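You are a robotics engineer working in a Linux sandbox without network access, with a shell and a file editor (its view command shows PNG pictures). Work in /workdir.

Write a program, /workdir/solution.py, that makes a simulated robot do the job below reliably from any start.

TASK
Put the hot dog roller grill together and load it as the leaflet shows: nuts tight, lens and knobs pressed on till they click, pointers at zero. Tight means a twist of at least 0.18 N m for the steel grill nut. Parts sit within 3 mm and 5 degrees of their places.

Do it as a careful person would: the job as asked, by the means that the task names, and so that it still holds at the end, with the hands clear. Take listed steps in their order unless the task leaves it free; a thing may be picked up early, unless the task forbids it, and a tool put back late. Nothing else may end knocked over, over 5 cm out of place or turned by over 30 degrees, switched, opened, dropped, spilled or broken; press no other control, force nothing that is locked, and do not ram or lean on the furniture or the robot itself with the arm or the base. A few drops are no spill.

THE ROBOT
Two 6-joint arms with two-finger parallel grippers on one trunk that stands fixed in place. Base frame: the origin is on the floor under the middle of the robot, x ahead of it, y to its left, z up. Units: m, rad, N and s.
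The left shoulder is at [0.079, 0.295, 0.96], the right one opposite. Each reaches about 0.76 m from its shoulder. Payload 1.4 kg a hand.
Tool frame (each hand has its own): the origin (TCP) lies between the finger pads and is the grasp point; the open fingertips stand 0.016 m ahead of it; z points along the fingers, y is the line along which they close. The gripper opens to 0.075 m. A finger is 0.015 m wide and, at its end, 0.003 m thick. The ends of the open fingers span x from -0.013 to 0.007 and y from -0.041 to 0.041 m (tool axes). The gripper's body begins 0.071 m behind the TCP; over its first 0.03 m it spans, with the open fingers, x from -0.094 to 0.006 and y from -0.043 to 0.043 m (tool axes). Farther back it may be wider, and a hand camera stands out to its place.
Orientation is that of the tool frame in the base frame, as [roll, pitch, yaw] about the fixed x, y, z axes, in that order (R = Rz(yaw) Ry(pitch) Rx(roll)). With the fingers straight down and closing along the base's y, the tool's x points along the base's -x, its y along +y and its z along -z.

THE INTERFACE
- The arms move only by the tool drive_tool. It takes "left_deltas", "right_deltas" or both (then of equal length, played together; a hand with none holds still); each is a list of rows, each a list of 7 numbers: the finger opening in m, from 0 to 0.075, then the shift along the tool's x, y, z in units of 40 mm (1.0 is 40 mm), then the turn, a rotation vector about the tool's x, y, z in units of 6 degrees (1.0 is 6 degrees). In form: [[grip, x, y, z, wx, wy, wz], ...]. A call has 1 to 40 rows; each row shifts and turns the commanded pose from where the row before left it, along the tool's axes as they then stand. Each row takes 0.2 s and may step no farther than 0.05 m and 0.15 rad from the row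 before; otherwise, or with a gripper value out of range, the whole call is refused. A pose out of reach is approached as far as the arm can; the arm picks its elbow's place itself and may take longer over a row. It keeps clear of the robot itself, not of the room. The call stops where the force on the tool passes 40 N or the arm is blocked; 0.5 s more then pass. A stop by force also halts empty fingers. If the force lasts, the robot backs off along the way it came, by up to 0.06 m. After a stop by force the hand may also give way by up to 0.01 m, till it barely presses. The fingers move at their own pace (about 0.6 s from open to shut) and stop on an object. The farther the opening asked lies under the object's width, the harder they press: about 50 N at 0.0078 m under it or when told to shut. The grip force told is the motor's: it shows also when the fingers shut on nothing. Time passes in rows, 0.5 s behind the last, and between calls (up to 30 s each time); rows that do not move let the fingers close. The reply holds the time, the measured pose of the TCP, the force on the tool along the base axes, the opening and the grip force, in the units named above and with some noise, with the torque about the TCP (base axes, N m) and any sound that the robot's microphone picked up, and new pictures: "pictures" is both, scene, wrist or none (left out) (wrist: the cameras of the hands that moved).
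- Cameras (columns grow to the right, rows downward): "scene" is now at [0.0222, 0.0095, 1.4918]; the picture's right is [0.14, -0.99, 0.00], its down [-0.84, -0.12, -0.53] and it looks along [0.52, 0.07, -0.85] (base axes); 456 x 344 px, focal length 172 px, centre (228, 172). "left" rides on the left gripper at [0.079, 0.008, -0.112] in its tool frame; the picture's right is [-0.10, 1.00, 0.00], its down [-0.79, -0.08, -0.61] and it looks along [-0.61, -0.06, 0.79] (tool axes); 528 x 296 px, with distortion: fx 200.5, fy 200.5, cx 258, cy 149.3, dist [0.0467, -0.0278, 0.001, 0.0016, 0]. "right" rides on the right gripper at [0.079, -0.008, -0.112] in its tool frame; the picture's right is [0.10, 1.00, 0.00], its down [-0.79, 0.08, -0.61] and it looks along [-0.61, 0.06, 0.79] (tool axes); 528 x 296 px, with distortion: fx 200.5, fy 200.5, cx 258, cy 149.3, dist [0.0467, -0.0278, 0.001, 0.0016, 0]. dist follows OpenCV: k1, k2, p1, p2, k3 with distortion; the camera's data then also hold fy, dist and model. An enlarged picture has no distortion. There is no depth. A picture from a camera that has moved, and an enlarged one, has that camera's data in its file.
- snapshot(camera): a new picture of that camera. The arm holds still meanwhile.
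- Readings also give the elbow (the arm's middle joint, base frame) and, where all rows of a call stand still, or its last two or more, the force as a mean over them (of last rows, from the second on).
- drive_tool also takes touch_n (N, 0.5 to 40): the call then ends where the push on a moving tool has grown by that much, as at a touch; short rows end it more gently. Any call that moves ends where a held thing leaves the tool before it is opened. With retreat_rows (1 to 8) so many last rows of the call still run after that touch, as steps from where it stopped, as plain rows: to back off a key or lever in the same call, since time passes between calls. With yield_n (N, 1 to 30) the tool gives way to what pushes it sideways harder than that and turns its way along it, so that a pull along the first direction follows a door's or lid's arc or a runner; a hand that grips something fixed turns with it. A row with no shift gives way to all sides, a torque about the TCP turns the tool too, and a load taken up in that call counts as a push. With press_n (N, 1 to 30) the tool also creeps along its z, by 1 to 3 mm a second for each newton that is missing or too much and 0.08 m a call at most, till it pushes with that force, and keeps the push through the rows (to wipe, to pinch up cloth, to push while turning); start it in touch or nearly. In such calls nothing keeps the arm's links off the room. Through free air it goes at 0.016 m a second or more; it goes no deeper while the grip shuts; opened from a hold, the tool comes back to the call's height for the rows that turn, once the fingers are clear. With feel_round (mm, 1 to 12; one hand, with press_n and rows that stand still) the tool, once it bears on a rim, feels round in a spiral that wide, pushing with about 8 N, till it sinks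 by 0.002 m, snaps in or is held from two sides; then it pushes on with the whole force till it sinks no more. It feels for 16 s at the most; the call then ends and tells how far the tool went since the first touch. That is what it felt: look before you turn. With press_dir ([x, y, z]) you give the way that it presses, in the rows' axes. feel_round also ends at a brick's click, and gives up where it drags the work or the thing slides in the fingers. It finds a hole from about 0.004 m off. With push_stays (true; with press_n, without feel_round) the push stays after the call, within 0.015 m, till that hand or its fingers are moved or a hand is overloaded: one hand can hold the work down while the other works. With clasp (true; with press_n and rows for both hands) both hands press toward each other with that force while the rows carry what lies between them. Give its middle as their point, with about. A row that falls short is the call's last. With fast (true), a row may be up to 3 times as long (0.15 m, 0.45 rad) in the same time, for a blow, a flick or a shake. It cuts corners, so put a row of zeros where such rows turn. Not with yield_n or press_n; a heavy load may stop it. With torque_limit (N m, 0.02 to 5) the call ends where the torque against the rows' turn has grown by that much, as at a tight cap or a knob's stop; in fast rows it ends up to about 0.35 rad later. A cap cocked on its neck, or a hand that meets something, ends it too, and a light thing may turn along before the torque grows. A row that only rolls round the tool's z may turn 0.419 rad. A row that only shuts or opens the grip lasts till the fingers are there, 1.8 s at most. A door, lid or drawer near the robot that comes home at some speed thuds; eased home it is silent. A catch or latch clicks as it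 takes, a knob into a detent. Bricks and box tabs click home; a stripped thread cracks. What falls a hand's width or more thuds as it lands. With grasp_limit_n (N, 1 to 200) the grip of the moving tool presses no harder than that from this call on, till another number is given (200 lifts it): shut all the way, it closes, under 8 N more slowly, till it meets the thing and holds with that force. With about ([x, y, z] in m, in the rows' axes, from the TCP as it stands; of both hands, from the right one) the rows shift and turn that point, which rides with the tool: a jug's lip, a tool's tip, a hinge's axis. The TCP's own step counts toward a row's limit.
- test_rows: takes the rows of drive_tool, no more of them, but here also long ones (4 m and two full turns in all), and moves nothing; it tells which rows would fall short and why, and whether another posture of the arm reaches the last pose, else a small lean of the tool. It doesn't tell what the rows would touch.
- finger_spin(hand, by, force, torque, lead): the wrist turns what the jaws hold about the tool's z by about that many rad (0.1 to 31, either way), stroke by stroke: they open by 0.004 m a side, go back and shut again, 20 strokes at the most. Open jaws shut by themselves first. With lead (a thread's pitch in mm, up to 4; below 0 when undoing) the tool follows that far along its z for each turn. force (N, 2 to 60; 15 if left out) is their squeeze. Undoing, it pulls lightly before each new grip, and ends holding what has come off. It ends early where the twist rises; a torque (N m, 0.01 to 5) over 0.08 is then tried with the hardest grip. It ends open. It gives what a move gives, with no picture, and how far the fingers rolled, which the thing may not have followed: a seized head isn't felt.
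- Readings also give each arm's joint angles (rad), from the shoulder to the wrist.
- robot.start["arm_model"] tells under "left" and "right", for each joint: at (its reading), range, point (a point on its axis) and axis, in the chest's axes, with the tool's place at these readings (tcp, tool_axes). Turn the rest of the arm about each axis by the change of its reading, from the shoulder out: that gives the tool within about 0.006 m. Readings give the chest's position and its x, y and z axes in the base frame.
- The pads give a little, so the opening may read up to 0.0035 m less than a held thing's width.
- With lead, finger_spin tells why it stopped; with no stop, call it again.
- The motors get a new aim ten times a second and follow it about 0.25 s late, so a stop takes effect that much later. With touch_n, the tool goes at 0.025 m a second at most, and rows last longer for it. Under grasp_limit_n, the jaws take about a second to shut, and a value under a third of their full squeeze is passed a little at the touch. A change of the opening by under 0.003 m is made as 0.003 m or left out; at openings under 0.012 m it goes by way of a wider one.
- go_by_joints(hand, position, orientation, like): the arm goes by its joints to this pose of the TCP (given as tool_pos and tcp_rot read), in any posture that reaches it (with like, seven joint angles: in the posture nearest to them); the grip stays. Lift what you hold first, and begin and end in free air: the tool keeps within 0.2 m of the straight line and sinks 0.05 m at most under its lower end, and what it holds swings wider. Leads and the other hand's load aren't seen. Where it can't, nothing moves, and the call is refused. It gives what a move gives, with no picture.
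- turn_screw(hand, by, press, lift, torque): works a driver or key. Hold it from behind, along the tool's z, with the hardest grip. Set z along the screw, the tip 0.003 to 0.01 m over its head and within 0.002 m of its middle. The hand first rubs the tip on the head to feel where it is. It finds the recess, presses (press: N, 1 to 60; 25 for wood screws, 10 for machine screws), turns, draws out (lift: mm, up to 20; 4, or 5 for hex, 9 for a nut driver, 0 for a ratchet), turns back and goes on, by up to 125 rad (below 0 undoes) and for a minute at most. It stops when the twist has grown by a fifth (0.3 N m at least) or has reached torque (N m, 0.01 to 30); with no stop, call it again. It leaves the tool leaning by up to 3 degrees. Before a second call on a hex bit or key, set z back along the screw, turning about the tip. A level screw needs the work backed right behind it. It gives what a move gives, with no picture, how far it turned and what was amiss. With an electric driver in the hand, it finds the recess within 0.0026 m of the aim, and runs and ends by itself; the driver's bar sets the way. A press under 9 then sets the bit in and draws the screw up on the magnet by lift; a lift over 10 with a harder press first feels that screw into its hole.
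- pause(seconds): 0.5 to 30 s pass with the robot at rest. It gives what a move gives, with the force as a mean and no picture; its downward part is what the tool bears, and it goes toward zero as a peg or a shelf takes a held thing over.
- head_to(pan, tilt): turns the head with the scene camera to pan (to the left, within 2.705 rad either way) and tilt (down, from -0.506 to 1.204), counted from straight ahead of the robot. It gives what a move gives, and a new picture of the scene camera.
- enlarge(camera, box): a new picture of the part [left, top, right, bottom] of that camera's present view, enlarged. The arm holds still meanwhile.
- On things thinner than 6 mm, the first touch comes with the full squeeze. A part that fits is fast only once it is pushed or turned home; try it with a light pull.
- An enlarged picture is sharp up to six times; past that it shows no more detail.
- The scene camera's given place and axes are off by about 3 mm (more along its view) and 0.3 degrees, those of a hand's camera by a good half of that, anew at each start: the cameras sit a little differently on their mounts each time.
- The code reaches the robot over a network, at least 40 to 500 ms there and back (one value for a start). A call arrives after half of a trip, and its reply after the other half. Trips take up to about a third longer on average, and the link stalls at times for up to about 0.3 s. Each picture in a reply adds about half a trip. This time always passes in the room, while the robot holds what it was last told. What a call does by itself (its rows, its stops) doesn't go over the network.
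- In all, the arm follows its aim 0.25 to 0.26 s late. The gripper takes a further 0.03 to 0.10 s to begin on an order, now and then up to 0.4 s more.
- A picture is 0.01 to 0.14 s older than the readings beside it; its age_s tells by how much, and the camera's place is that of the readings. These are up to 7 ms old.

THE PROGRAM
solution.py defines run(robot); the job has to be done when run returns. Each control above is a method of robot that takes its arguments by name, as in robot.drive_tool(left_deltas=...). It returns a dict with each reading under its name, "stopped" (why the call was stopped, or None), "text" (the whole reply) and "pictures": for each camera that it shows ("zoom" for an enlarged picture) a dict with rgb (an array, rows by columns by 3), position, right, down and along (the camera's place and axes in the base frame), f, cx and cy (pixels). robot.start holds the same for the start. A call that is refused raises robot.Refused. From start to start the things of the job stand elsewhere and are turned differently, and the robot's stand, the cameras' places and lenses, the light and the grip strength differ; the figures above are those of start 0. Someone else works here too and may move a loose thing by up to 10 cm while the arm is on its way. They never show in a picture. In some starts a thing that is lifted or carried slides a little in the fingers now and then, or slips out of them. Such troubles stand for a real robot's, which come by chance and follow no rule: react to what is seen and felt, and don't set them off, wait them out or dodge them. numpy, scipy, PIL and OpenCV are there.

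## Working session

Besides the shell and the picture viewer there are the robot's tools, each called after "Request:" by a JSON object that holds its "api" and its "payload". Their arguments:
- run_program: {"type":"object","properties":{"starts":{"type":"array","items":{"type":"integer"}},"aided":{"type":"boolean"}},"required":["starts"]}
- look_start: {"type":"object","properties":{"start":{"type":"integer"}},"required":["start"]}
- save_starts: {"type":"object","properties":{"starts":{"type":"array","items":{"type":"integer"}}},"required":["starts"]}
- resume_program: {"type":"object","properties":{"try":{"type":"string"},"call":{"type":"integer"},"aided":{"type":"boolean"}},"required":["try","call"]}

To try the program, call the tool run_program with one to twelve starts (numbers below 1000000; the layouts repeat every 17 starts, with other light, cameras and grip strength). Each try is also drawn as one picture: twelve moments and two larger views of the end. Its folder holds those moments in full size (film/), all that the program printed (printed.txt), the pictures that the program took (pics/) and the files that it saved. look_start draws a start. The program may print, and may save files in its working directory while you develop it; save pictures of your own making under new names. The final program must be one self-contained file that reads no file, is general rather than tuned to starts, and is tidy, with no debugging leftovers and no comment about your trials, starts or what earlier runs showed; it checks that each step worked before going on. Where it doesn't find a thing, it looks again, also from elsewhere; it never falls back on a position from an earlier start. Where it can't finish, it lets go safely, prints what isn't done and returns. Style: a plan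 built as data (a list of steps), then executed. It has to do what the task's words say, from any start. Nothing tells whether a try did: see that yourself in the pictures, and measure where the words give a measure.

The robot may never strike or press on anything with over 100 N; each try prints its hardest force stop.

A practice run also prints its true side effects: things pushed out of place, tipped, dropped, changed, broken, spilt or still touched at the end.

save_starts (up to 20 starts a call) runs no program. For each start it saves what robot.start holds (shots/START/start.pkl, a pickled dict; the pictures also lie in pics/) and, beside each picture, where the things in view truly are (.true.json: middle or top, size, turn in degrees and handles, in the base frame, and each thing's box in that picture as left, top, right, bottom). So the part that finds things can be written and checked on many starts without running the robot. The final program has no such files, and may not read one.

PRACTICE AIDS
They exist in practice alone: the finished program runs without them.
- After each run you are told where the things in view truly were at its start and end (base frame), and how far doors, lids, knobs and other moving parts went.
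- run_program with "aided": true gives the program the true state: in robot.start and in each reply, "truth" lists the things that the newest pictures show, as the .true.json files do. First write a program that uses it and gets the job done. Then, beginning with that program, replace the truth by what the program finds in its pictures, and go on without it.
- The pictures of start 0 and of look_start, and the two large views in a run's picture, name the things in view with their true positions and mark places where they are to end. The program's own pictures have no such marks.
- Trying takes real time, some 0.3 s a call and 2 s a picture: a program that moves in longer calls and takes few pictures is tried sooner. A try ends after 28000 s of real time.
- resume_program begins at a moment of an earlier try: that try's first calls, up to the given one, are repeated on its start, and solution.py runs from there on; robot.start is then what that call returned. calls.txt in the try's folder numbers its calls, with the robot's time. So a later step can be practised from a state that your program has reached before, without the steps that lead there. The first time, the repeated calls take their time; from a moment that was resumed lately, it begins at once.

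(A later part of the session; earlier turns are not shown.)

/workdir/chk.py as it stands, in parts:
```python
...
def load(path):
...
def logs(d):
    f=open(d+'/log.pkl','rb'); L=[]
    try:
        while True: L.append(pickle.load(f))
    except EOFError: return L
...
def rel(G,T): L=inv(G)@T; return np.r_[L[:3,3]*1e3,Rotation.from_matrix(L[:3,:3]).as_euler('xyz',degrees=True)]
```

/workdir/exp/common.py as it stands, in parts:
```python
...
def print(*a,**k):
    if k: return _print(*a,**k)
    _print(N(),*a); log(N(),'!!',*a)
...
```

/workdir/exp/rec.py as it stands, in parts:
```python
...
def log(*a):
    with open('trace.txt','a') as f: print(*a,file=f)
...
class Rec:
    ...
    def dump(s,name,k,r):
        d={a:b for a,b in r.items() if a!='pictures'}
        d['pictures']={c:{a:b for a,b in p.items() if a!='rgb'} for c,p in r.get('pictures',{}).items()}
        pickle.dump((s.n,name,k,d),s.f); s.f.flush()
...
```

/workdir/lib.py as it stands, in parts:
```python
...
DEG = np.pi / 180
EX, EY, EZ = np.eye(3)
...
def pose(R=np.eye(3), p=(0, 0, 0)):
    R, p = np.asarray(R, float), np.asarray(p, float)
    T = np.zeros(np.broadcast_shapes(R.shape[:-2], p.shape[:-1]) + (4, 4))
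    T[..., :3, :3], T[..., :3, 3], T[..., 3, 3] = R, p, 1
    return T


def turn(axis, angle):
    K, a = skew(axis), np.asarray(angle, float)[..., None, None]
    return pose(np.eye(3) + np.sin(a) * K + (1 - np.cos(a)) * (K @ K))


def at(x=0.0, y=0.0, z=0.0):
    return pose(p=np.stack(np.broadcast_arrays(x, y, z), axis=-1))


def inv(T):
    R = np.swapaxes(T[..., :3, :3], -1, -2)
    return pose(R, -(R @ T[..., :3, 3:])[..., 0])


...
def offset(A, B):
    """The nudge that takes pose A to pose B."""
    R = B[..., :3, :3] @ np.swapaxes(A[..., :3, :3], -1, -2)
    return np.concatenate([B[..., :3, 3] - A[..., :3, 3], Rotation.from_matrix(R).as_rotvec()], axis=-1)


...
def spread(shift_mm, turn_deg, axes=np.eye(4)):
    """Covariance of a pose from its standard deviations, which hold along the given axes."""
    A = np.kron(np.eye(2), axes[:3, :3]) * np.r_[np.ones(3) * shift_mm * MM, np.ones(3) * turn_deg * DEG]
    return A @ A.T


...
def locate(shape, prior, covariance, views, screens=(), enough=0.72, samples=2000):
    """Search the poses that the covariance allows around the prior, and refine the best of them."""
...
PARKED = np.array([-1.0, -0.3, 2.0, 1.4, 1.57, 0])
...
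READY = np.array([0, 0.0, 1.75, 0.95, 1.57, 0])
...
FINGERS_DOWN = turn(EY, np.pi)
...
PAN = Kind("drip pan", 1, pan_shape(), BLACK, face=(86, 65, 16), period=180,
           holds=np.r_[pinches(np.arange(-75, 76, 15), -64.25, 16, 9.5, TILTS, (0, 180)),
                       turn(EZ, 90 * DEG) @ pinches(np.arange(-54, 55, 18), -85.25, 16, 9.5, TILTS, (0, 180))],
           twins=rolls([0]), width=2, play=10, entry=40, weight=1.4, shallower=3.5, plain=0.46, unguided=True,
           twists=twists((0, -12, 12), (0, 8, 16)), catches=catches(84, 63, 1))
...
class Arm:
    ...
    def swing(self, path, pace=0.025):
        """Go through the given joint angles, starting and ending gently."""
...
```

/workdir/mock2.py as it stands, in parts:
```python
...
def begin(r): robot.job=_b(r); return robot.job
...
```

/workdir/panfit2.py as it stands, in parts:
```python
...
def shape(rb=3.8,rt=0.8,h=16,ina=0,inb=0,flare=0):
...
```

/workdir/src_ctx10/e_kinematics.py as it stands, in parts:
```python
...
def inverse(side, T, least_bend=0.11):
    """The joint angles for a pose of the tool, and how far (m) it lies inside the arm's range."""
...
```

```bash
cd /workdir; cat > t2.py <<'E'
from chk import *
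import re,panfit2
S2=panfit2.shape(rt=1.1)
for d in sorted(glob.glob('runs/02[14]_start*')):
    for f in sorted(glob.glob(d+'/chk_*.pkl'))[:8]:
        c=load(f)
        if c.kind is not PAN: continue
        line=f[5:]
        for sh in (PAN.shape,S2):
          for cov in (spread((2.9,1.5,.7),(.7,.7,1.5),c.prior),spread((6,6,2.5),(2.5,2.5,3))):
            fit=locate(sh,c.prior,cov,c.views,c.screens,enough=1); r=rel(c.grill,fit.T); line+=f' | {fit.share:.2f} {r[0]-26.5:5.1f} {r[1]:5.1f} {r[2]-45:4.1f}'
        print(line)
E
python3 t2.py
```

```text
021_start34/chk_0093.pkl | 0.91  -3.2  -3.0 -0.2 | 0.93  -5.5  -3.1  1.0 | 0.89  -3.3  -2.9 -0.2 | 0.93  -5.8  -3.1  1.2
021_start36/chk_0152.pkl | 0.88  -0.2   3.4  0.0 | 0.85  -1.5  -0.5  1.7 | 0.81  -0.5  -0.6  0.2 | 0.87  -9.4   2.2 -3.3
021_start37/chk_0076.pkl | 0.87  -1.0  -2.7 -0.0 | 0.74 -12.4  -2.8  0.3 | 0.87  -1.1  -2.6 -0.0 | 0.88 -11.4  -2.4 -2.7
021_start38/chk_0074.pkl | 0.93  -2.7   0.9 -0.8 | 0.96 -12.7   0.8 -3.0 | 0.94  -2.8   0.9 -0.8 | 0.97 -12.9   0.8 -2.8
024_start49/chk_0053.pkl | 0.65   1.4   1.2  0.2 | 0.95   7.4   1.6  0.8 | 0.67   1.3   1.3  0.2 | 0.86   7.0   1.6  1.2
024_start49/chk_0069.pkl | 0.63   1.4   0.6  0.2 | 0.69   1.7   0.9 -0.2 | 0.65   1.3   0.5  0.2 | 0.82   7.2   0.1  0.9
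024_start52/chk_0064.pkl | 0.86  -2.6  -1.8 -0.5 | 0.93  -8.9  -1.0 -4.3 | 0.87  -2.7  -1.7 -0.5 | 0.93  -9.1  -1.0 -4.1
024_start52/chk_0082.pkl | 0.87  -0.1   1.4  0.2 | 0.94  -1.9   1.6  2.5 | 0.87  -0.1   1.3  0.1 | 0.93  -9.4   0.9 -3.0
024_start53/chk_0099.pkl | 0.82  -2.7   1.8 -0.3 | 0.79  -1.1   2.3  1.6 | 0.81  -2.9   2.1 -0.1 | 0.91  -5.2   2.6  2.5
024_start53/chk_0110.pkl | 0.83  -2.2   2.8 -0.7 | 0.85  -4.5   4.3  2.1 | 0.90  -2.4   2.7 -0.6 | 0.90  -2.2   2.8 -0.8
024_start53/chk_0124.pkl | 0.85  -0.6   5.1 -0.1 | 0.85  -1.4   5.2 -1.4 | 0.85  -2.2   5.3 -0.5 | 0.85 -12.6   5.4 -1.0
024_start53/chk_0140.pkl | 0.78  -0.0  -3.4  0.1 | 0.80  -0.8  -3.2 -1.4 | 0.81  -0.2  -3.6  0.1 | 0.84  -1.9  -3.9 -0.2
024_start53/chk_0154.pkl | 0.86  -2.6   5.7 -0.6 | 0.81  -2.2   4.8 -1.2 | 0.86  -2.7   5.6 -0.6 | 0.86  -2.7   5.7 -0.7
024_start53/chk_0171.pkl | 0.77  -2.5  -3.5 -0.5 | 0.78  -2.6  -3.5 -0.4 | 0.78  -2.6  -3.5 -0.5 | 0.81  -2.9  -3.7 -0.2
024_start53/chk_0206.pkl | 0.81  -1.9   2.5 -0.1 | 0.87  -4.3   2.1 -0.9 | 0.85  -3.2   2.6 -0.2 | 0.87  -4.7   3.8 -0.6
024_start53/chk_0218.pkl | 0.87  -1.7   3.3 -0.4 | 0.88  -2.2   3.5  0.2 | 0.86  -1.7   3.1 -0.5 | 0.86   0.2   2.9 -0.5
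024_start54/chk_0081.pkl | 0.87  -0.9  -3.3 -0.1 | 0.87  -3.1  -3.3  1.0 | 0.85  -1.0  -3.2 -0.1 | 0.90  -5.1  -3.3  0.9
024_start54/chk_0106.pkl | 0.95  -0.5   0.2 -0.3 | 0.96   0.3   0.2 -1.2 | 0.95  -0.7   0.2 -0.2 | 0.95 -10.4   0.2 -1.7
```

```bash
cd /workdir; d=runs/024_start53; awk '/^#77 /,/^#171 !!/' $d/trace.txt | grep -v "OVER\|look_down\|swing" | cut -c1-165 | sed 's/ sd \[[^]]*\]//; s/ F \[.*//' | head -120
```

```text
#77 SEE l pan ok share 0.90 n 292 off [-0.4 -0.7 -1.5 0.3 1.0 0.1] tool [-0.0 0.0 -0.0 0.0 0.0 -0.0] 0.5s
#79 SEE l pan ok share 0.68 n 204 off [0.5 -0.7 -3.8 2.4 2.3 -0.0] tool [-0.0 0.0 0.0 0.0 0.0 0.0] 0.5s
#79 SEE l grill ok share 0.69 n 423 off [-1.9 0.6 -0.5 0.1 0.1 -0.0] tool [1.4 -0.3 0.3 -0.1 -0.1 0.0] 0.6s
#80   mv l way [-1 7 -13] miss [1.6 0.5 4.8 -0.2 -1.1 -0.0] lead [0 0 0]
#81   mv l way [2 1 -1] miss [1.0 -0.1 -1.5 0.1 -0.5 0.1] lead [1 0 4]
#82 SEE l pan ok share 0.70 n 213 off [0.0 -0.0 -0.2 0.1 0.1 0.0] tool [0.0 0.0 -0.0 0.0 0.0 0.0] 0.5s
#82 SEE l grill ok share 0.67 n 457 off [0.4 0.4 0.6 0.0 -0.3 0.0] tool [0.0 -0.4 -0.8 0.0 0.2 0.0] 0.6s
#83 SEE l pan ok share 0.65 n 185 off [-0.9 1.3 0.2 0.4 0.0 -0.2] tool [0.0 0.0 0.0 0.0 0.0 -0.0] 0.4s
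#84   mv l way [2 -1 -3] miss [1.9 -0.5 -0.5 -0.1 -0.4 0.1] lead [1 0 4]
#85   mv l way [2 -0 -1] miss [-0.3 0.4 -1.1 0.3 0.2 0.2] lead [3 0 4]
#86   mv l way [-0 0 -11] miss [-0.4 0.6 -4.5 0.2 0.5 0.2] lead [3 0 4]
#87   mv l way [-0 1 -7] miss [0.1 0.7 -0.5 0.2 0.1 0.2] lead [3 0 4]
#88   mv l way [0 1 -7] miss [-0.7 0.6 -1.7 0.2 0.2 0.2] lead [3 0 4]
#89   mv l way [-1 1 -7] miss [-0.3 0.0 0.0 0.3 0.2 0.1] lead [3 0 4]
#90   mv l way [-0 0 -7] miss [-0.6 -0.1 -1.8 0.1 0.4 0.2] lead [3 0 4]
#91   mv l way [-1 -0 -7] miss [-0.5 -0.0 -1.8 0.1 0.4 0.2] lead [3 0 4]
#92   mv l way [-1 -0 -7] miss [-0.3 0.3 -1.6 0.2 0.4 0.3] lead [3 0 4]
#93   mv l way [-0 0 -3] miss [-0.3 0.1 -0.5 0.2 0.2 0.2] lead [3 0 4]
#94   mv l way [-0 0 -0] miss [1.1 0.2 1.5 0.2 -0.1 0.1] lead [3 0 4]
#94 << lower True [25.4 0.8 43.7] yaw 89.9
#96  jaws l 22.0 -> 22.2 f 0 moved [-0.5 -0.4 0.1 -0.1 0.1 -0.0]
#97   mv l way [1 1 35] miss [1.7 0.8 7.0 0.2 -0.4 0.0] lead [0 0 0]
#97 >> centre drip pan
#99 << check drip pan share 0.82 n 148 off [-3.2 -0.6 -0.3 -0.5 0.3 -0.5] [23.8 1.8 44.7] yaw 89.5
#99 >> take_hold drip pan left
#101 SEE l pan ok share 0.94 n 137 off [-1.3 0.7 0.7 0.6 0.2 -0.0] tool [0.1 -0.2 -0.4 -0.1 -0.0 -0.0] 0.1s
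#102   mv l way [-0 -3 -27] miss [-0.5 -1.5 -2.9 0.4 0.6 -0.2] lead [0 0 0]
#103   mv l way [-0 -1 -19] miss [-0.3 -0.3 0.1 0.2 -0.1 0.0] lead [-0 -1 -2]
#104  jaws l 0.0 -> 2.2 f 50 moved [0.5 0.4 0.1 0.3 -0.2 0.0]
#105   mv l way [3 1 0] miss [0.5 0.1 -0.2 -0.1 -0.0 0.1] lead [-0 -1 -2]
#107  jaws l 22.0 -> 22.2 f 0 moved [0.0 0.0 0.1 -0.1 -0.1 -0.0]
#108   mv l way [-0 -0 35] miss [2.5 -0.3 5.3 -0.0 -0.4 0.0] lead [0 0 0]
#110 << check drip pan share 0.85 n 125 off [-3.4 0.4 -0.7 -0.3 0.6 0.1] [24.3 2.7 44.3] yaw -89.9
#110 >> take_hold drip pan left
#112 SEE l pan ok share 0.80 n 135 off [-1.3 -0.7 1.4 0.9 0.7 -0.1] tool [0.2 0.1 -0.8 -0.1 -0.0 0.0] 0.0s
#113   mv l way [1 -5 -25] miss [-0.4 -1.6 -1.9 0.3 0.5 -0.0] lead [0 0 0]
#114   mv l way [-0 -2 -18] miss [0.1 -1.4 -0.1 0.1 -0.0 -0.0] lead [-0 -1 -1]
#115  jaws l 0.0 -> 2.2 f 51 moved [0.3 0.3 -0.3 0.2 -0.0 -0.1]
#116   mv l way [3 -0 0] miss [0.2 -0.8 0.0 -0.2 -0.1 -0.1] lead [-0 -1 -1]
#117   mv l way [0 -1 0] miss [-0.2 -0.9 -0.3 -0.2 0.0 -0.1] lead [-0 -2 -1]
#118   mv l way [-0 -1 -0] miss [-0.2 -0.7 -0.4 -0.2 0.0 -0.0] lead [-0 -2 -2]
#119   mv l way [-0 -1 -0] miss [-0.3 -0.3 -0.1 -0.2 0.0 -0.0] lead [-0 -3 -2]
#121  jaws l 22.0 -> 22.2 f 0 moved [-0.0 0.1 0.0 0.0 -0.0 0.0]
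#122   mv l way [-0 -0 35] miss [2.5 -0.2 4.7 0.0 -0.4 0.0] lead [0 0 0]
#124 << check drip pan share 0.85 n 102 off [-4.0 3.2 -0.1 0.6 -0.7 -0.2] [25.9 5.1 44.9] yaw -90.2
#124 >> take_hold drip pan left
#126 SEE l pan ok share 0.87 n 135 off [0.5 -0.1 0.1 -0.2 -0.1 -0.2] tool [-0.2 0.0 -0.1 0.0 0.0 0.0] 0.0s
#127   mv l way [3 -4 -26] miss [-0.6 -2.2 -2.5 -0.1 0.1 -0.1] lead [0 0 0]
#128   mv l way [-1 -2 -19] miss [-0.9 -1.1 -1.1 -0.1 0.2 0.0] lead [-0 -2 -2]
#129  jaws l 0.0 -> 2.2 f 51 moved [-0.2 -0.1 0.2 -0.0 0.0 -0.0]
#130   mv l way [4 -3 0] miss [1.9 -2.5 -0.8 -0.1 -0.4 -0.1] lead [-0 -2 -2]
#131   mv l way [2 -2 -1] miss [1.8 -2.3 -0.4 -0.2 -0.5 -0.1] lead [1 -3 -2]
#132   mv l way [2 -2 -0] miss [1.8 -1.9 -0.3 -0.4 -0.2 -0.1] lead [2 -5 -3]
#133   mv l way [2 -2 -0] miss [1.9 -1.7 -0.0 -0.4 -0.2 -0.1] lead [3 -6 -3]
#134   mv l way [2 -2 -0] miss [1.9 -1.5 0.1 -0.3 -0.4 -0.1] lead [5 -7 -3]
#135   mv l way [2 -2 0] miss [1.8 -1.5 -0.0 -0.3 -0.3 -0.1] lead [6 -8 -3]
#137  jaws l 22.0 -> 22.2 f 0 moved [-0.0 -0.0 -0.0 -0.0 0.1 0.1]
#138   mv l way [-0 -0 35] miss [1.0 -0.5 4.2 -0.0 -0.4 -0.0] lead [0 0 0]
#140 << check drip pan share 0.78 n 127 off [2.4 -2.4 0.1 0.5 -0.2 0.1] [26.5 -3.4 45.1] yaw -89.9
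#140 >> take_hold drip pan left
#142 SEE l pan ok share 0.93 n 134 off [-5.3 1.3 -0.4 0.0 0.2 -0.0] tool [1.4 0.1 0.3 0.0 -0.3 -0.0] 0.4s
#143   mv l way [-3 -4 -26] miss [-1.4 -3.3 -2.6 0.0 0.3 -0.4] lead [0 0 0]
#144   mv l way [-1 -3 -19] miss [-0.3 -1.2 -1.0 0.1 0.3 0.0] lead [-1 -2 -2]
#145  jaws l 0.0 -> 2.2 f 51 moved [0.2 -0.2 -1.2 0.2 0.2 -0.1]
#146   mv l way [-2 2 0] miss [-2.2 1.9 -0.2 -0.2 0.2 -0.0] lead [-1 -2 -2]
#147   mv l way [-2 2 -0] miss [-1.4 0.7 -0.0 -0.2 0.2 0.1] lead [-3 -1 -2]
#148   mv l way [-1 1 -0] miss [-0.5 0.4 -0.1 -0.2 0.2 0.3] lead [-4 -0 -2]
#149   mv l way [-1 0 -0] miss [-0.4 0.3 0.1 -0.1 0.1 0.3] lead [-4 -0 -2]
#151  jaws l 22.0 -> 22.2 f 0 moved [-0.0 0.2 0.1 0.1 -0.1 -0.0]
#152   mv l way [-0 -0 35] miss [0.8 -0.0 4.9 0.1 -0.5 0.0] lead [0 0 0]
#154 << check drip pan share 0.86 n 102 off [-5.9 2.2 -0.6 -0.2 0.2 -0.3] [23.9 5.7 44.4] yaw -90.3
#154 >> take_hold drip pan left
#156 SEE l pan ok share 0.94 n 134 off [1.7 -2.0 -0.1 0.2 0.4 -0.2] tool [-0.1 0.2 0.0 0.0 0.0 0.0] 0.0s
#157   mv l way [3 -7 -25] miss [-1.2 -2.3 -1.6 0.2 0.1 -0.1] lead [0 0 0]
#158   mv l way [-1 -2 -18] miss [-1.4 -0.8 -0.7 0.2 0.2 0.1] lead [-1 -2 -1]
#159   mv l way [-1 -1 -1] miss [-0.2 0.4 0.6 0.0 0.1 0.2] lead [-2 -2 -2]
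#160  jaws l 0.0 -> 2.4 f 51 moved [1.3 0.1 -0.3 0.0 -0.4 -0.1]
#161   mv l way [6 -2 0] miss [3.0 -2.0 -0.7 -0.4 -0.4 -0.1] lead [-2 -2 -2]
#162   mv l way [3 -2 -1] miss [3.0 -1.5 -0.4 -0.3 -0.4 -0.2] lead [0 -4 -2]
#163   mv l way [3 -2 -0] miss [2.7 -1.7 -0.6 -0.3 -0.7 -0.2] lead [2 -5 -2]
#164   mv l way [3 -2 -1] miss [2.6 -1.6 0.1 -0.3 -0.7 -0.2] lead [4 -6 -3]
#165   mv l way [3 -2 0] miss [2.5 -1.4 0.1 -0.4 -0.7 -0.2] lead [6 -7 -3]
#166   mv l way [3 -1 0] miss [2.5 -1.3 0.3 -0.4 -0.7 -0.2] lead [8 -8 -3]
#168  jaws l 22.0 -> 22.4 f 0 moved [0.3 0.2 -0.1 -0.1 -0.1 0.1]
#169   mv l way [0 0 35] miss [0.4 -1.9 4.4 -0.1 -0.2 0.1] lead [0 0 0]
#171 << check drip pan share 0.77 n 125 off [0.6 -4.2 -0.5 -0.3 0.5 0.1] [24.0 -3.4 44.5] yaw -89.9
#171 !! drip pan: the drip pan sits 4.2 mm off
```

```bash
cd /workdir; d=runs/024_start49; (sed -n 617,632p $d/trace.txt; sed -n 665,677p $d/trace.txt; sed -n 754,770p $d/trace.txt; sed -n 826,858p $d/trace.txt) | cut -c1-175 | sed 's/ sd \[[^]]*\]//'; grep -n "def grill_shape" -A32 src/c_kit.py
```

```text
#488 << check lens share 0.84 n 63 off [-0.3 0.5 1.2 -0.2 0.1 -0.0] [-87.8 0.5 47.2] yaw 20.0
#488 >> press 
#489  swing r q [-10 -2 135 28 90 -2] miss [3.2 -2.4 -5.2 0.1 -0.9 -0.3] t 1037
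#490 SEE r grill ok share 0.72 n 479 off [0.5 -0.4 0.2 -0.0 -0.1 -0.1] tool [-0.3 0.1 0.0 0.0 0.1 0.1] 0.8s
#491   mv r way [4 -3 -24] miss [1.6 -1.9 -7.7 0.2 -0.3 0.0] lead [0 0 0] F [-1.3 -0.5 0.8] M [0.01 0.04 0.06] w 0.0
#492   mv r way [2 -2 -8] miss [0.4 -0.3 -1.7 0.2 -0.3 0.2] lead [1 -1 -5] F [0.9 0.0 1.1] M [0.01 0.06 -0.01] w 0.0
#493   mv r way [0 -0 -8] miss [4.3 -0.5 -0.4 0.1 -0.9 0.2] lead [1 -1 -5] F [0.5 -0.2 4.2] M [0.00 0.03 0.01] w 0.0 push [-0.0 -0.0 -2.0]
#494   mv r way [4 -1 -0] miss [5.0 -0.4 0.4 0.1 -0.9 0.1] lead [1 -1 -5] F [-0.8 0.5 5.6] M [-0.03 0.01 -0.03] w 0.0 push [-0.0 -0.0 -6.0]
#495   mv r way [5 -0 0] miss [5.9 -0.5 1.1 0.1 -1.2 0.3] lead [1 -1 -5] F [-0.6 -0.1 8.4] M [0.05 0.02 0.00] w 0.0 push [-0.0 -0.0 -10.0]
#496   mv r way [6 -0 1] miss [6.9 -0.9 2.0 -0.0 -1.3 0.2] lead [1 -1 -5] F [1.8 0.5 10.9] M [-0.03 0.03 0.01] w 0.0 push [-0.0 -0.0 -14.0]
#497   mv r way [7 -1 2] miss [7.6 -1.1 2.2 0.0 -1.4 0.4] lead [1 -1 -5] F [0.6 -0.9 14.5] M [-0.02 0.03 0.05] w 0.0 push [-0.0 -0.0 -17.0]
#498   mv r way [8 -1 2] miss [8.4 -1.3 2.8 -0.0 -1.7 0.3] lead [1 -1 -5] F [1.2 -0.5 15.7] M [0.00 0.04 0.01] w 0.0 push [-0.0 -0.0 -20.0]
#499   mv r way [8 -1 3] miss [3.5 -0.6 -0.4 0.1 -0.6 0.3] lead [1 -1 -5] F [-0.3 0.0 1.6] M [-0.03 -0.03 0.04] w 0.0
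#500   mv r way [4 -1 35] miss [3.0 -0.5 2.2 0.0 -1.0 0.4] lead [1 -1 -5] F [-0.2 -0.8 -0.5] M [0.01 -0.03 0.00] w 0.0
#500 !! lens: the lens hasn't clicked
#500 >> recover {'keep_hold': True}
#529 << check lens share 0.82 n 65 off [-0.1 0.4 1.1 -0.1 0.1 -0.0] [-87.5 0.4 47.1] yaw -10.0
#529 >> press 
#530  swing r q [-10 -1 135 29 91 -1] miss [2.8 -3.1 -5.4 0.2 -1.2 -0.1] t 1089
#531 SEE r grill ok share 0.74 n 475 off [1.3 -0.0 0.4 -0.0 -0.2 -0.0] tool [-0.8 -0.0 -0.1 0.0 0.2 0.0] 0.1s
#532   mv r way [4 -3 -24] miss [2.0 -1.7 -7.9 0.4 -0.5 0.0] lead [0 0 0] F [-0.3 -0.5 1.2] M [0.03 0.01 0.00] w 0.0
#533   mv r way [2 -2 -8] miss [0.9 -0.5 -2.4 0.1 -0.0 0.1] lead [1 -1 -6] F [0.1 0.8 1.6] M [0.00 0.01 -0.03] w 0.0
#534   mv r way [1 -0 -8] miss [6.1 -1.5 0.5 -0.2 -1.3 0.2] lead [1 -1 -6] F [0.4 -0.3 3.2] M [-0.01 0.01 0.04] w 0.0 push [-0.0 -0.0 -2.0]
#535   mv r way [6 -1 1] miss [6.6 -1.4 0.8 -0.2 -1.4 0.2] lead [1 -1 -6] F [1.4 -0.5 4.7] M [-0.01 0.01 0.00] w 0.0 push [-0.0 -0.0 -6.0]
#536   mv r way [7 -1 1] miss [8.2 -1.7 1.5 -0.3 -1.6 0.3] lead [1 -1 -6] F [0.9 -0.8 8.6] M [-0.01 0.01 0.00] w 0.0 push [-0.0 -0.0 -10.0]
#537   mv r way [8 -2 2] miss [5.8 -1.0 -0.2 -0.2 -1.0 0.3] lead [1 -1 -6] F [0.6 0.2 0.7] M [-0.05 0.00 -0.03] w 0.0
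#538   mv r way [6 -1 35] miss [2.8 -0.8 2.3 -0.2 -0.8 0.4] lead [1 -1 -6] F [-0.4 -0.1 -1.0] M [-0.01 -0.01 0.01] w 0.0
#538 !! lens: the lens hasn't clicked
#538 >> recover {'keep_hold': False}
#603 >> press 
#604  swing r q [-10 -2 135 29 90 -1] miss [2.6 -2.9 -6.0 0.0 -0.7 0.5] t 1182
#605 SEE r grill ok share 0.73 n 478 off [0.9 -0.1 0.3 -0.1 -0.2 0.1] tool [-0.6 0.1 -0.1 0.1 0.2 -0.1] 0.9s
#606   mv r way [4 -2 -25] miss [2.4 -2.1 -7.9 0.0 -0.7 0.4] lead [0 0 0] F [0.1 -0.5 0.2] M [0.01 -0.02 -0.03] w 0.0
#607   mv r way [2 -2 -8] miss [0.9 -1.2 -2.6 0.2 0.1 -0.0] lead [2 -1 -6] F [0.9 0.9 0.7] M [-0.05 0.03 -0.01] w 0.0
#608   mv r way [1 -1 -3] miss [0.3 -0.5 0.2 0.3 -0.1 -0.1] lead [2 -2 -7] F [0.9 0.0 0.1] M [0.02 0.01 0.02] w 0.0
#609   mv r way [0 -1 -6] miss [3.7 -0.8 0.6 -0.0 -0.7 0.1] lead [2 -2 -7] F [-0.5 0.6 4.5] M [0.00 0.01 0.01] w 0.0 push [-0.0 -0.0 -2.0]
#610   mv r way [4 -1 1] miss [4.3 -1.0 0.8 -0.3 -0.8 -0.1] lead [2 -2 -7] F [-0.2 -0.3 6.8] M [0.03 0.04 -0.01] w 0.0 push [-0.0 -0.0 -6.0]
#611   mv r way [4 -1 1] miss [5.9 -1.0 1.8 -0.2 -1.1 0.0] lead [2 -2 -7] F [-1.0 -1.3 10.3] M [0.03 0.05 0.05] w 0.0 push [-0.0 -0.0 -10.0]
#612   mv r way [6 -1 2] miss [6.6 -1.1 2.5 -0.2 -1.3 -0.1] lead [2 -2 -7] F [-0.8 -0.8 12.8] M [0.03 0.02 -0.01] w 0.0 push [-0.0 -0.0 -14.0]
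#613 HEARD snap
#613   mv r way [7 -1 2] miss [6.6 -1.4 3.1 -0.3 -1.2 -0.1] lead [2 -2 -7] F [1.0 0.7 14.6] M [-0.01 0.03 -0.02] w 0.0 push [-0.0 -0.0 -17.0]
#614   mv r way [7 -1 3] miss [3.7 -0.5 1.0 -0.1 -0.6 0.1] lead [2 -2 -7] F [0.7 0.0 2.0] M [0.01 0.01 -0.03] w 0.0
#615   mv r way [4 -0 36] miss [2.8 -0.0 3.6 0.0 -0.4 0.2] lead [2 -2 -7] F [-1.1 0.3 -0.7] M [-0.03 -0.02 -0.02] w 0.0
#616 SEE r grill ok share 0.74 n 278 off [0.0 -0.4 -0.4 -0.0 -0.0 -0.0] tool [0.0 0.2 0.4 0.0 0.0 0.0] 0.1s
#617 OVER share 0.72 n 253 off [0.4 -0.4 -0.9 -0.1 -0.1 -0.0]
#617 << check lens share 0.90 n 75 off [-0.1 -0.3 0.7 0.1 -0.1 -0.0] [-87.6 -0.3 45.7] yaw -20.0
#656 >> pick knob right cost 3.5 hold [-2 -0 22] tilt 10 lean 0 [-149.8 64.5 -0.0] yaw -15.7
#656 >> take_hold knob right
#657  swing r q [4 -8 152 23 91 3] miss [2.8 -2.5 -6.6 -0.1 -0.7 0.2] t 1251
#658 SEE r knob ok share 0.64 n 204 off [-0.8 0.2 0.4 -0.1 -0.0 0.0] tool [-0.2 0.0 -0.2 0.0 0.0 -0.0] 0.4s
#658   pointing 0.3
#659   mv r way [2 -2 -31] miss [0.8 -1.6 -8.2 -0.1 -0.1 0.6] lead [0 0 0] F [-0.5 -0.1 0.0] M [0.01 0.00 -0.02] w 43.8
#660   mv r way [1 -2 -28] miss [1.1 -1.5 -13.9 0.1 -0.5 0.3] lead [1 -1 -6] F [0.4 -0.9 0.1] M [0.01 0.04 0.04] w 43.8
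#661   mv r way [1 -2 -14] miss [1.2 -1.5 -13.6 0.1 -0.5 0.3] lead [1 -2 -14] F [-0.6 -0.4 0.4] M [-0.04 0.00 0.00] w 43.8
#662   mv r way [1 -2 -14] miss [1.2 -1.5 -13.6 0.1 -0.5 0.3] lead [2 -3 -15] F [-0.1 0.2 0.5] M [0.02 0.01 0.01] w 43.8
#663   mv r way [1 -2 -14] miss [1.2 -1.5 -13.6 0.1 -0.5 0.3] lead [3 -4 -15] F [0.6 -0.4 0.4] M [0.00 -0.01 0.00] w 43.8
#664   mv r way [1 -2 -14] miss [1.3 -1.5 -13.6 0.1 -0.5 0.3] lead [4 -5 -15] F [-0.4 0.0 -0.1] M [0.01 0.03 -0.03] w 43.8
#664 !! right knob: the fingers don't get down to the knob
#664 >> recover {'keep_hold': True}
#666  jaws r 43.8 -> 43.8 f 0 moved [0.7 0.4 0.2 -0.1 -0.1 0.1] F [-0.4 0.2 -0.2]
#667   mv r way [0 0 35] miss [1.2 -1.9 11.5 0.3 -0.8 0.3] lead [0 0 0] F [0.3 0.0 0.0] M [0.01 -0.04 0.01] w 43.8
#668 OVER share 0.72 n 143 off [0.5 -0.1 0.3 -0.0 -0.0 0.1]
#668 >> find_again knob [-150.8 64.9 0.2] yaw -15.5
#669  swing r q [-56 -18 117 79 91 2] miss [0.5 -5.8 9.9 0.0 -1.1 0.4] t 1266
#670   pointing -10.9
#670 << sight knob [-149.8 64.6 -0.0] yaw -15.7
#670 >> pick knob right cost 3.5 hold [-2 -0 22] tilt 10 lean 0 [-149.8 64.6 -0.0] yaw -15.7
#670 >> take_hold knob right
#671  swing r q [4 -4 153 18 91 4] miss [-0.2 -1.9 8.3 0.2 -0.4 1.2] t 1271
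#672 SEE r knob ok share 0.64 n 217 off [-0.9 0.5 -0.0 -0.1 0.2 0.0] tool [0.4 0.1 0.1 0.0 -0.1 -0.0] 0.5s
#672   pointing 0.3
#673   mv r way [-1 -1 -17] miss [-0.5 -1.0 5.5 0.2 -0.2 1.3] lead [0 0 0] F [0.0 0.4 0.4] M [0.03 0.00 -0.01] w 43.8
#674   mv r way [-0 -1 -15] miss [0.1 -1.1 -13.6 0.2 -0.3 1.3] lead [-0 -1 4] F [-0.5 0.1 1.2] M [-0.01 0.01 -0.02] w 43.8
#675   mv r way [0 -1 -14] miss [0.2 -1.1 -13.5 0.2 -0.3 1.3] lead [-0 -1 -5] F [-0.6 -0.1 0.0] M [-0.01 0.00 0.01] w 43.8
#676   mv r way [0 -1 -14] miss [0.2 -1.1 -13.5 0.2 -0.3 1.3] lead [-0 -2 -13] F [0.5 -0.7 0.8] M [0.00 0.00 0.00] w 43.8
#677   mv r way [0 -1 -14] miss [0.2 -1.1 -13.5 0.2 -0.3 1.3] lead [0 -3 -15] F [0.8 -0.5 0.0] M [0.03 0.01 -0.01] w 43.8
#678   mv r way [0 -1 -14] miss [0.2 -1.1 -13.5 0.2 -0.3 1.3] lead [0 -4 -15] F [0.0 -0.1 1.1] M [-0.01 0.01 0.02] w 43.8
#678 !! right knob: the fingers don't get down to the knob
#678 >> recover {'keep_hold': False}
11:def grill_shape():
12-    s = Shape()
13-    r = 4
14-    x, y, heights = 107.5 - r, 132 - r, (6 + r, DECK_Z - r)
15-    s.solid([(i * (x + a * r), j * (y + b * r), z + k * c * r)
16-             for i in SIGNS for j in SIGNS for z, k in zip(heights, (-1, 1))
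17-             for a, b, c in ((1, 0, 0), (0, 1, 0), (0, 0, 1), (.7, .7, 0), (.7, 0, .7), (0, .7, .7))])
18-    for i, z in itertools.product(SIGNS, heights):
19-        s.outline((i * x, -y, z), (i * x, y, z), r).outline((-x, i * y, z), (x, i * y, z), r)
20-    for i, j in itertools.product(SIGNS, SIGNS):
21-        s.outline((i * x, j * y, heights[0]), (i * x, j * y, heights[1]), r)
22-    lamp = (SHAFT_X, 0, DECK_Z), (SHAFT_X, 0, LAMP_Z)
23-    s.rod(*lamp, 5).ring(lamp[0], 5).ring(lamp[1], 5)
24-    for j in SIGNS:
25-        a, b = BED_X + j * 67, BED_X + j * 71
26-        s.box((a, b), (-85, 85), (DECK_Z, 50), False)
27-        s.line((a, -85, 50), (b, -85, 50), (b, 85, 50), (a, 85, 50), (a, -85, 50))
28-        a, b = BED_X - 76, BED_X + 76
29-        s.box((a, b), (j * 104.1, j * 132), (DECK_Z, WALL_Z - 0.3))
30-        s.box((a, b), (j * 90, j * 104.1), (DECK_Z, 72), False)
31-        s.line((a, j * 90, 72), (a, j * 90, DECK_Z), (b, j * 90, DECK_Z), (b, j * 90, 72))
32-        for k in range(-3, 3):
33-            p, q = max(BED_X + 30 * k + 4.6, a), min(BED_X + 30 * k + 25.4, b)
34-            tooth = [(p, 72), (p, 80), (p + 3, WALL_Z), (q - 3, WALL_Z), (q, 80), (q, 72)]
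35-            face = [(u, j * 90, w) for u, w in tooth]
36-            s.prism(face, (0, j * 14, 0), False).line(*face, *[(q + 9.2, j * 90, 72)] * (k < 2))
37-            for u, w in tooth[2:4]:
38-                s.line((u, j * 90, w), (u, j * 104, w))
39-        for u, top in ((BED_X, STUD_Z), (BED_X - PIN_X, 95), (BED_X + PIN_X, 95)):
40-            s.rod((u, j * STUD_Y, WALL_Z), (u, j * STUD_Y, top - 1), 3).ring((u, j * STUD_Y, top), 2)
41-        foot, neck, top = ((SHAFT_X, j * SHAFT_Y, z) for z in (DECK_Z, SHAFT_Z - 1, SHAFT_Z))
42-        s.rod(foot, neck, 4).ring(neck, 4).ring(top, 3)
43-        s.box((BRACKET_X - 6.7, BRACKET_X + 6.7), (j * 80.2, j * 95.8), (DECK_Z, BRACKET_Z - 0.2))
```

```bash
cd /workdir; cat src/e_kinematics.py; python3 - <<'E'
from chk import *
L=logs('runs/024_start49')
for n in (657,659,660,661,664,671,673,674,678,492,493,494,496,498):
    r=L[n][3]; T=pose(Rotation.from_euler('xyz',r['right_tcp_rot']).as_matrix(),r['right_tool_pos']); print(n,np.array(r['right_joint angles'])/DEG,inverse('right',T)[0]/DEG,T[:3,3]*1e3,r['text'][:0])
print(L[661][3]['text'][:900]); print([ (np.array(j['range'])/DEG).round() for j in L[0][3]['arm_model']['right']['joints']] if 'joints' in L[0][3]['arm_model']['right'] else L[0][3]['arm_model']['right'])
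E
```

```text
# ---------------------------------------------------------------- kinematics of the arms

SIDES = {"left": 1, "right": -1}
SHOULDER = np.array([0.06, 0.3, 0.96])
HUB, UPPER_ARM, FOREARM, WRIST, PALM, ASIDE, ELBOW_ZERO = 0.02, 0.264, 0.2523, 0.074, 0.1664, 0.0437, 0.2404
JOINT_MIN = np.array([-1.5, -1.535, 0.035, -1.535, 0.035, -2.059])
JOINT_MAX = np.array([1.9, 2.059, 3.054, 1.535, 3.106, 2.059])
JOINT_STIFFNESS = np.array([80, 80, 80, 10, 10, 10.0])
PARKED = np.array([-1.0, -0.3, 2.0, 1.4, 1.57, 0])
RAISED = np.array([-0.6, -0.5, 1.3, 0.6, 1.57, 0])
READY = np.array([0, 0.0, 1.75, 0.95, 1.57, 0])
CHEST = Shape().box((-90, 90), (-385, 385), (860, 895), False)
FINGERS_DOWN = turn(EY, np.pi)


def shoulder(side):
    return SHOULDER * (1, SIDES[side], 1)


def links(side, q):
    """The poses of the elbow, the wrist and the tool."""
    s, q = SIDES[side], np.moveaxis(np.asarray(q, float), -1, 0)
    elbow = at(*shoulder(side)) @ turn(EZ, -s * q[0]) @ at(x=HUB) @ turn(EY, q[1]) @ at(z=UPPER_ARM)
    wrist = elbow @ turn(EY, q[2] - ELBOW_ZERO) @ at(z=FOREARM) @ turn(EY, q[3] + ELBOW_ZERO)
    tool = wrist @ at(z=WRIST) @ turn(EX, s * (np.pi / 2 - q[4])) @ turn(EZ, -s * q[5]) @ at(ASIDE, 0, PALM)
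    return elbow, wrist, tool


def forward(side, q):
    return links(side, q)[2]


def inverse(side, T, least_bend=0.11):
    """The joint angles for a pose of the tool, and how far (m) it lies inside the arm's range."""
    s, R = SIDES[side], T[..., :3, :3]
    w = T[..., :3, 3] - R @ (ASIDE, 0, PALM) - shoulder(side)
    swing = np.arctan2(w[..., 1], w[..., 0])
    local = turn(EZ, -swing) @ pose(R)
    pitch = np.arctan2(local[..., 0, 2], local[..., 2, 2]) % (2 * np.pi)
    lean = -np.arcsin(np.clip(local[..., 1, 2], -1, 1))
    roll = heading(turn(EX, -lean) @ turn(EY, -pitch) @ local)
    out, up = norm(w[..., :2]) - HUB - WRIST * np.sin(pitch), w[..., 2] - WRIST * np.cos(pitch)
    span = np.hypot(out, up)
    bend = np.arccos(np.clip((span ** 2 - UPPER_ARM ** 2 - FOREARM ** 2) / (2 * UPPER_ARM * FOREARM), -1, 1))
    bend = np.maximum(bend, least_bend)
    upper = np.arctan2(out, up) - np.arctan2(FOREARM * np.sin(bend), UPPER_ARM + FOREARM * np.cos(bend))
    q = np.stack([-s * swing, upper, bend + ELBOW_ZERO, pitch - upper - bend - ELBOW_ZERO, np.pi / 2 - s * lean,
                  -s * roll], axis=-1)
    to_limits = np.minimum(q - JOINT_MIN, JOINT_MAX - q).min(axis=-1)
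    return q, np.minimum(UPPER_ARM + FOREARM - span, 0.1 * to_limits)


def jacobian(side, q):
    return offset(forward(side, q), forward(side, q + 1e-6 * np.eye(6))).T / 1e-6


def pinch(point, yaw, tilt, depth):
    """Poses of the tool with its fingers level on both sides of a point and their lowest corner depth below it.

    The fingers point down and, by tilt, toward yaw; the camera is on the other side. In mm and degrees.
    """
    tilt = np.asarray(tilt) * DEG
    reach = TIP_Z - (depth - 7 * np.abs(np.sin(tilt))) / np.cos(tilt)
    return (at(*[np.asarray(c) * MM for c in point]) @ turn(EZ, np.asarray(yaw) * DEG) @ FINGERS_DOWN
            @ turn(EY, -tilt) @ at(z=-reach * MM))


def arm_shape(side, q, opening=0.075):
    """The bulk of an arm, in the base frame."""
    elbow, wrist, tool = links(side, q)
    joints = np.array([shoulder(side) - 0.03 * EZ, shoulder(side), elbow[:3, 3], wrist[:3, 3],
                       apply(tool, (-ASIDE, 0, -0.14))]) / MM
    s = Shape().add(hand_shape(opening).drum((0, 0, -115), (100, 0, -115), 30), tool)
    for a, b in zip(joints, joints[1:]):
        s.drum(a - 25 * unit(b - a), b + 25 * unit(b - a), 50)
    return s


657 [  4.18  -8.02   0.   151.6   23.2   90.58   3.09] [  4.17  -8.06 151.68  23.21  90.52   3.08] [ 248.4 -285.4  815.7] 
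659 [  4.13  -2.98   0.   154.58  14.73  90.58   3.21] [  4.06  -3.13 154.67  14.66  90.56   3.13] [ 249.6 -285.8  792.9] 
660 [  4.41   1.2    0.   155.67   9.8   90.7    2.98] [  4.37   1.02 155.75   9.85  90.74   2.99] [ 249.2 -285.4  778.5] 
661 [  4.3    1.32   0.   155.67   9.68  90.7    2.98] [  4.37   1.08 155.8    9.74  90.74   2.99] [ 249.1 -285.4  778.2] 
664 [  4.3    1.32   0.   155.67   9.68  90.7    2.98] [  4.37   1.06 155.82   9.74  90.74   3.  ] [ 249.  -285.4  778.2] 
671 [  4.13  -4.3    0.   152.92  17.99  90.99   4.01] [  4.18  -4.46 153.02  17.96  91.07   4.1 ] [ 251.7 -286.   801.5] 
673 [  4.3    1.32   0.   155.27  10.03  91.1    4.01] [  4.29   1.08 155.43   9.95  91.05   3.97] [ 251.1 -285.7  779.2] 
674 [  4.3    1.32   0.   155.5    9.68  91.1    4.01] [  4.32   1.3  155.53   9.74  91.05   4.  ] [ 250.5 -285.6  778.3] 
678 [  4.3    1.32   0.   155.5    9.68  91.1    4.01] [  4.32   1.31 155.56   9.7   91.05   4.  ] [ 250.4 -285.6  778.2] 
492 [-10.89   1.78   0.   138.08  21.49  90.3   -1.38] [-10.86   1.76 138.11  21.5   90.4   -1.3 ] [ 322.2 -352.5  833.5] 
493 [-11.     2.81   0.   139.11  20.11  90.41  -1.38] [-11.01   2.64 139.21  20.15  90.31  -1.45] [ 318.3 -352.3  826. ] 
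494 [-11.12   2.69   0.   139.29  20.    90.18  -1.6 ] [-11.09   2.68 139.39  19.98  90.25  -1.63] [ 317.6 -352.5  825.2] 
496 [-11.     2.92   0.   139.52  20.    90.3   -1.38] [-11.07   2.83 139.67  19.9   90.24  -1.5 ] [ 315.7 -351.9  823.5] 
498 [-10.77   2.98   0.   139.69  20.11  90.53  -1.2 ] [-10.81   2.98 139.71  20.11  90.35  -1.38] [ 314.4 -350.7  822.6] 
t: 1255.3
left_tool_pos: [0.1461, 0.4335, 0.9977]
left_tcp_rot: [3.14, 0.037, -2.143]
left_contact_force: [1.0, 0.4, 0.1]
left_moment: [0.02, 0.04, 0.0]
left_gripper_width: 0.075
left_gripper_force: 0.0
left_joint angles: [-0.997, -0.297, 0.0, 2.0, 1.401, 1.573, 0.002]
left_elbow: [0.0289, 0.2524, 1.2121]
right_tool_pos: [0.2491, -0.2854, 0.7782]
right_tcp_rot: [3.142, 0.234, -3.119]
right_contact_force: [-0.6, -0.4, 0.4]
right_moment: [-0.04, 0.0, 0.0]
right_gripper_width: 0.0438
right_gripper_force: 0.1
right_joint angles: [0.075, 0.023, 0.0, 2.717, 0.169, 1.583, 0.052]
right_elbow: [0.0859, -0.2982, 1.224]
right hand out of reach, approached as far as the arm can: row 1 (row 1: the arm would meet the robot's body; short by 0.008 m and 0.0 rad)
right joints allow a turn about the tool's z of: [1.745, -1.745]
chest position: [0.0, 0.0001, 0.96]
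chest axes: [[1.0, 0.0, 0.0], [0.0, 1.0, 0
{'at': [-0.47717, 0.18256, 0.0, 1.61007, 1.34233, 1.56661, -0.4763], 'range': [[-2.58309, 3.01942], [-1.53589, 2.05949], [0.0, 0.0], [0.03491, 3.05433], [-1.53589, 1.53589], [0.03491, 3.10669], [-2.05949, 2.05949]], 'point': [[0.06, -0.3, -0.0409], [0.0778, -0.3092, 0.0], [0.0778, -0.3092, 0.0], [0.1203, -0.3312, 0.2596], [0.3444, -0.447, 0.2643], [0.3799, -0.4654, 0.1905], [0.3451, -0.4472, 0.155]], 'axis': [[0.0, 0.0, 1.0], [0.4593, 0.8883, 0.0], [0.0, 0.0, 0.0], [0.4593, 0.8883, 0.0], [0.4593, 0.8883, 0.0], [-0.8883, 0.4592, -0.0066], [0.0078, 0.0007, -1.0]], 'slides': [False, False, False, False, False, False, False], 'tcp': [0.3021, -0.4471, 0.0236], 'tool_axes': [[-1.0, 0.0008, -0.0078], [0.0008, 1.0, 0.0007], [0.0078, 0.0007, -1.0]]}
```

```bash
cd /workdir; cat > exp/e15.py <<'E'
import re
def run(robot):
    robot=Rec(robot); job=begin(robot); arm=job.arms[1]; out=[]
    job.arms[0].swing([PARKED],0.035); arm.swing([READY],0.035)
    def rows(poses):
        part=np.array(poses); steps=offset(np.eye(4),inv(part[:-1])@part[1:])/np.repeat((0.04,6*DEG),3); return np.c_[np.full(len(steps),0.044),steps].tolist()
    for y in (-0.45,-0.36,-0.3,-0.2,-0.1,0.0):
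      for z in (0.76,0.83,0.9):
        for tilt,yaw in ((10,0),(-15,0),(30,0),(10,50),(10,-50)):
            toward=np.arctan2(y+0.3,0.2)*0.7
            poses=[at(x,y,z)@turn(EZ,toward+yaw*DEG)@FINGERS_DOWN@turn(EY,-tilt*DEG) for x in np.arange(0.36,0.1,-0.008)]
            try: r=robot.test_rows(right_deltas=rows([arm.aim,*poses]))
            except robot.Refused as e: log('refused',e); continue
            out.append((y,z,tilt,yaw,np.array(poses),r['text']))
    pickle.dump(out,open('probe.pkl','wb')); print(out[0][-1]); print(out[32][-1])
E
sh mk.sh e15; grep -n "def body_points" -B12 -A14 src/c_kit.py
```

```text
156-        s.line(*[(x, j * (half + y), z) for x, y, z in outer + inner])
157-    return s
158-
159-
160-def finger_points(opening):
161-    """Points all over the lower part of the fingers."""
162-    heights, backs, thicks = np.array(FINGER_CUTS[::-1], float).T
163-    z, u, v, j = grid((16, 13, 10, 7, 3, -1, -6, -12, -19, -27, -36), np.linspace(0, 1, 5), (0, 1), SIGNS)
164-    x = 7 + u * (np.interp(z, heights, backs) - 7)
165-    return np.c_[x, j * (opening / MM / 2 + v * np.interp(z, heights, thicks)), z] * MM
166-
167-
168:def body_points(opening):
169-    """Points on the rest of the hand: the roots of the fingers, the body, the camera and the wrist."""
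170-    root = opening / MM / 2 + 22
171-    parts = [grid(np.linspace(-70, 7, 6), np.linspace(-root, root, 5), [-48]),
172-             grid(np.linspace(-94, 7, 7), np.linspace(-1, 1, 7) * max(45, root), (-66, -100)),
173-             grid((20, 40, 60), (-15, 15), [-105]), grid((70, 94), (-22, 0, 22), (-99, -128)),
174-             grid((-78, -44, -10), (-34, 0, 34), (-130, -165, -200))]
175-    return np.concatenate([np.c_[tuple(p)] for p in parts]) * MM
176-
177-
```

Request:
{"api": "run_program", "payload": {"starts": [49]}}

```text
start 49: the program ran to its end; ended at 30 s after 92 calls; force stops 0; side effects: none; picture: runs/025_start49/film.png
truly, at the start (base frame, m): roller grill middle [0.407, -0.34, 0.795], turned -85.0 degrees; black drip pan middle [0.592, -0.653, 0.748], turned -65.0 degrees; grill roller middle [0.421, 0.09, 0.76], turned -12.0 degrees; grill roller middle [0.41, 0.041, 0.76], turned -12.0 degrees; grill roller middle [0.4, -0.008, 0.76], turned -12.0 degrees; grill roller middle [0.39, -0.057, 0.76], turned -12.0 degrees; grill roller middle [0.38, -0.107, 0.76], turned -12.0 degrees; axle cover middle [0.625, -0.093, 0.746], turned 89.0 degrees; axle cover middle [0.607, 0.069, 0.746], turned 142.0 degrees; splash guard middle [0.33, -0.757, 0.782], turned 1.0 degrees; smoked wiener middle [0.326, -0.527, 0.756], turned 4.0 degrees; smoked wiener middle [0.329, -0.577, 0.756], turned 4.0 degrees; smoked wiener middle [0.333, -0.63, 0.756], turned 4.0 degrees; smoked wiener middle [0.336, -0.677, 0.756], turned 4.0 degrees; steel grill nut middle [0.215, -0.216, 0.749], turned -155.0 degrees; grill knob middle [0.252, -0.289, 0.751], turned -101.0 degrees
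truly, at the end (base frame, m): roller grill middle [0.407, -0.34, 0.795], turned -85.0 degrees; black drip pan middle [0.592, -0.653, 0.748], turned -65.0 degrees; grill roller middle [0.421, 0.09, 0.76], turned -12.0 degrees; grill roller middle [0.41, 0.041, 0.76], turned -12.0 degrees; grill roller middle [0.4, -0.008, 0.76], turned -12.0 degrees; grill roller middle [0.39, -0.057, 0.76], turned -12.0 degrees; grill roller middle [0.38, -0.107, 0.76], turned -12.0 degrees; axle cover middle [0.625, -0.093, 0.746], turned 89.0 degrees; axle cover middle [0.607, 0.069, 0.746], turned 142.0 degrees; splash guard middle [0.33, -0.757, 0.782], turned 1.0 degrees; smoked wiener middle [0.326, -0.527, 0.756], turned 4.0 degrees; smoked wiener middle [0.329, -0.577, 0.756], turned 4.0 degrees; smoked wiener middle [0.333, -0.63, 0.756], turned 4.0 degrees; smoked wiener middle [0.336, -0.677, 0.756], turned 4.0 degrees; steel grill nut middle [0.215, -0.216, 0.749], turned -155.0 degrees; grill knob middle [0.252, -0.289, 0.751], turned -101.0 degrees
#92 right hand would fall short: row 13, 14, 15, 16, 17, 18, 19, 20, 21, 22, 23, 24, 25, 26, 27, 28, 29, 30, 31, 32, 33 (row 13: the arm would meet the robot's body; short by 0.009 m and 0.0 rad; no clear posture reaches the last pose from here)
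#92 right hand would fall short: row 8, 9, 10, 11, 12, 13, 14, 15, 16, 17, 18, 19, 20, 21, 22, 23, 24, 25, 26, 27, 28, 29, 30, 31, 32, 33 (row 8: the arm would meet the robot's body; short by 0.01 m and 0.0 rad; no clear posture reaches the last pose from here)
```

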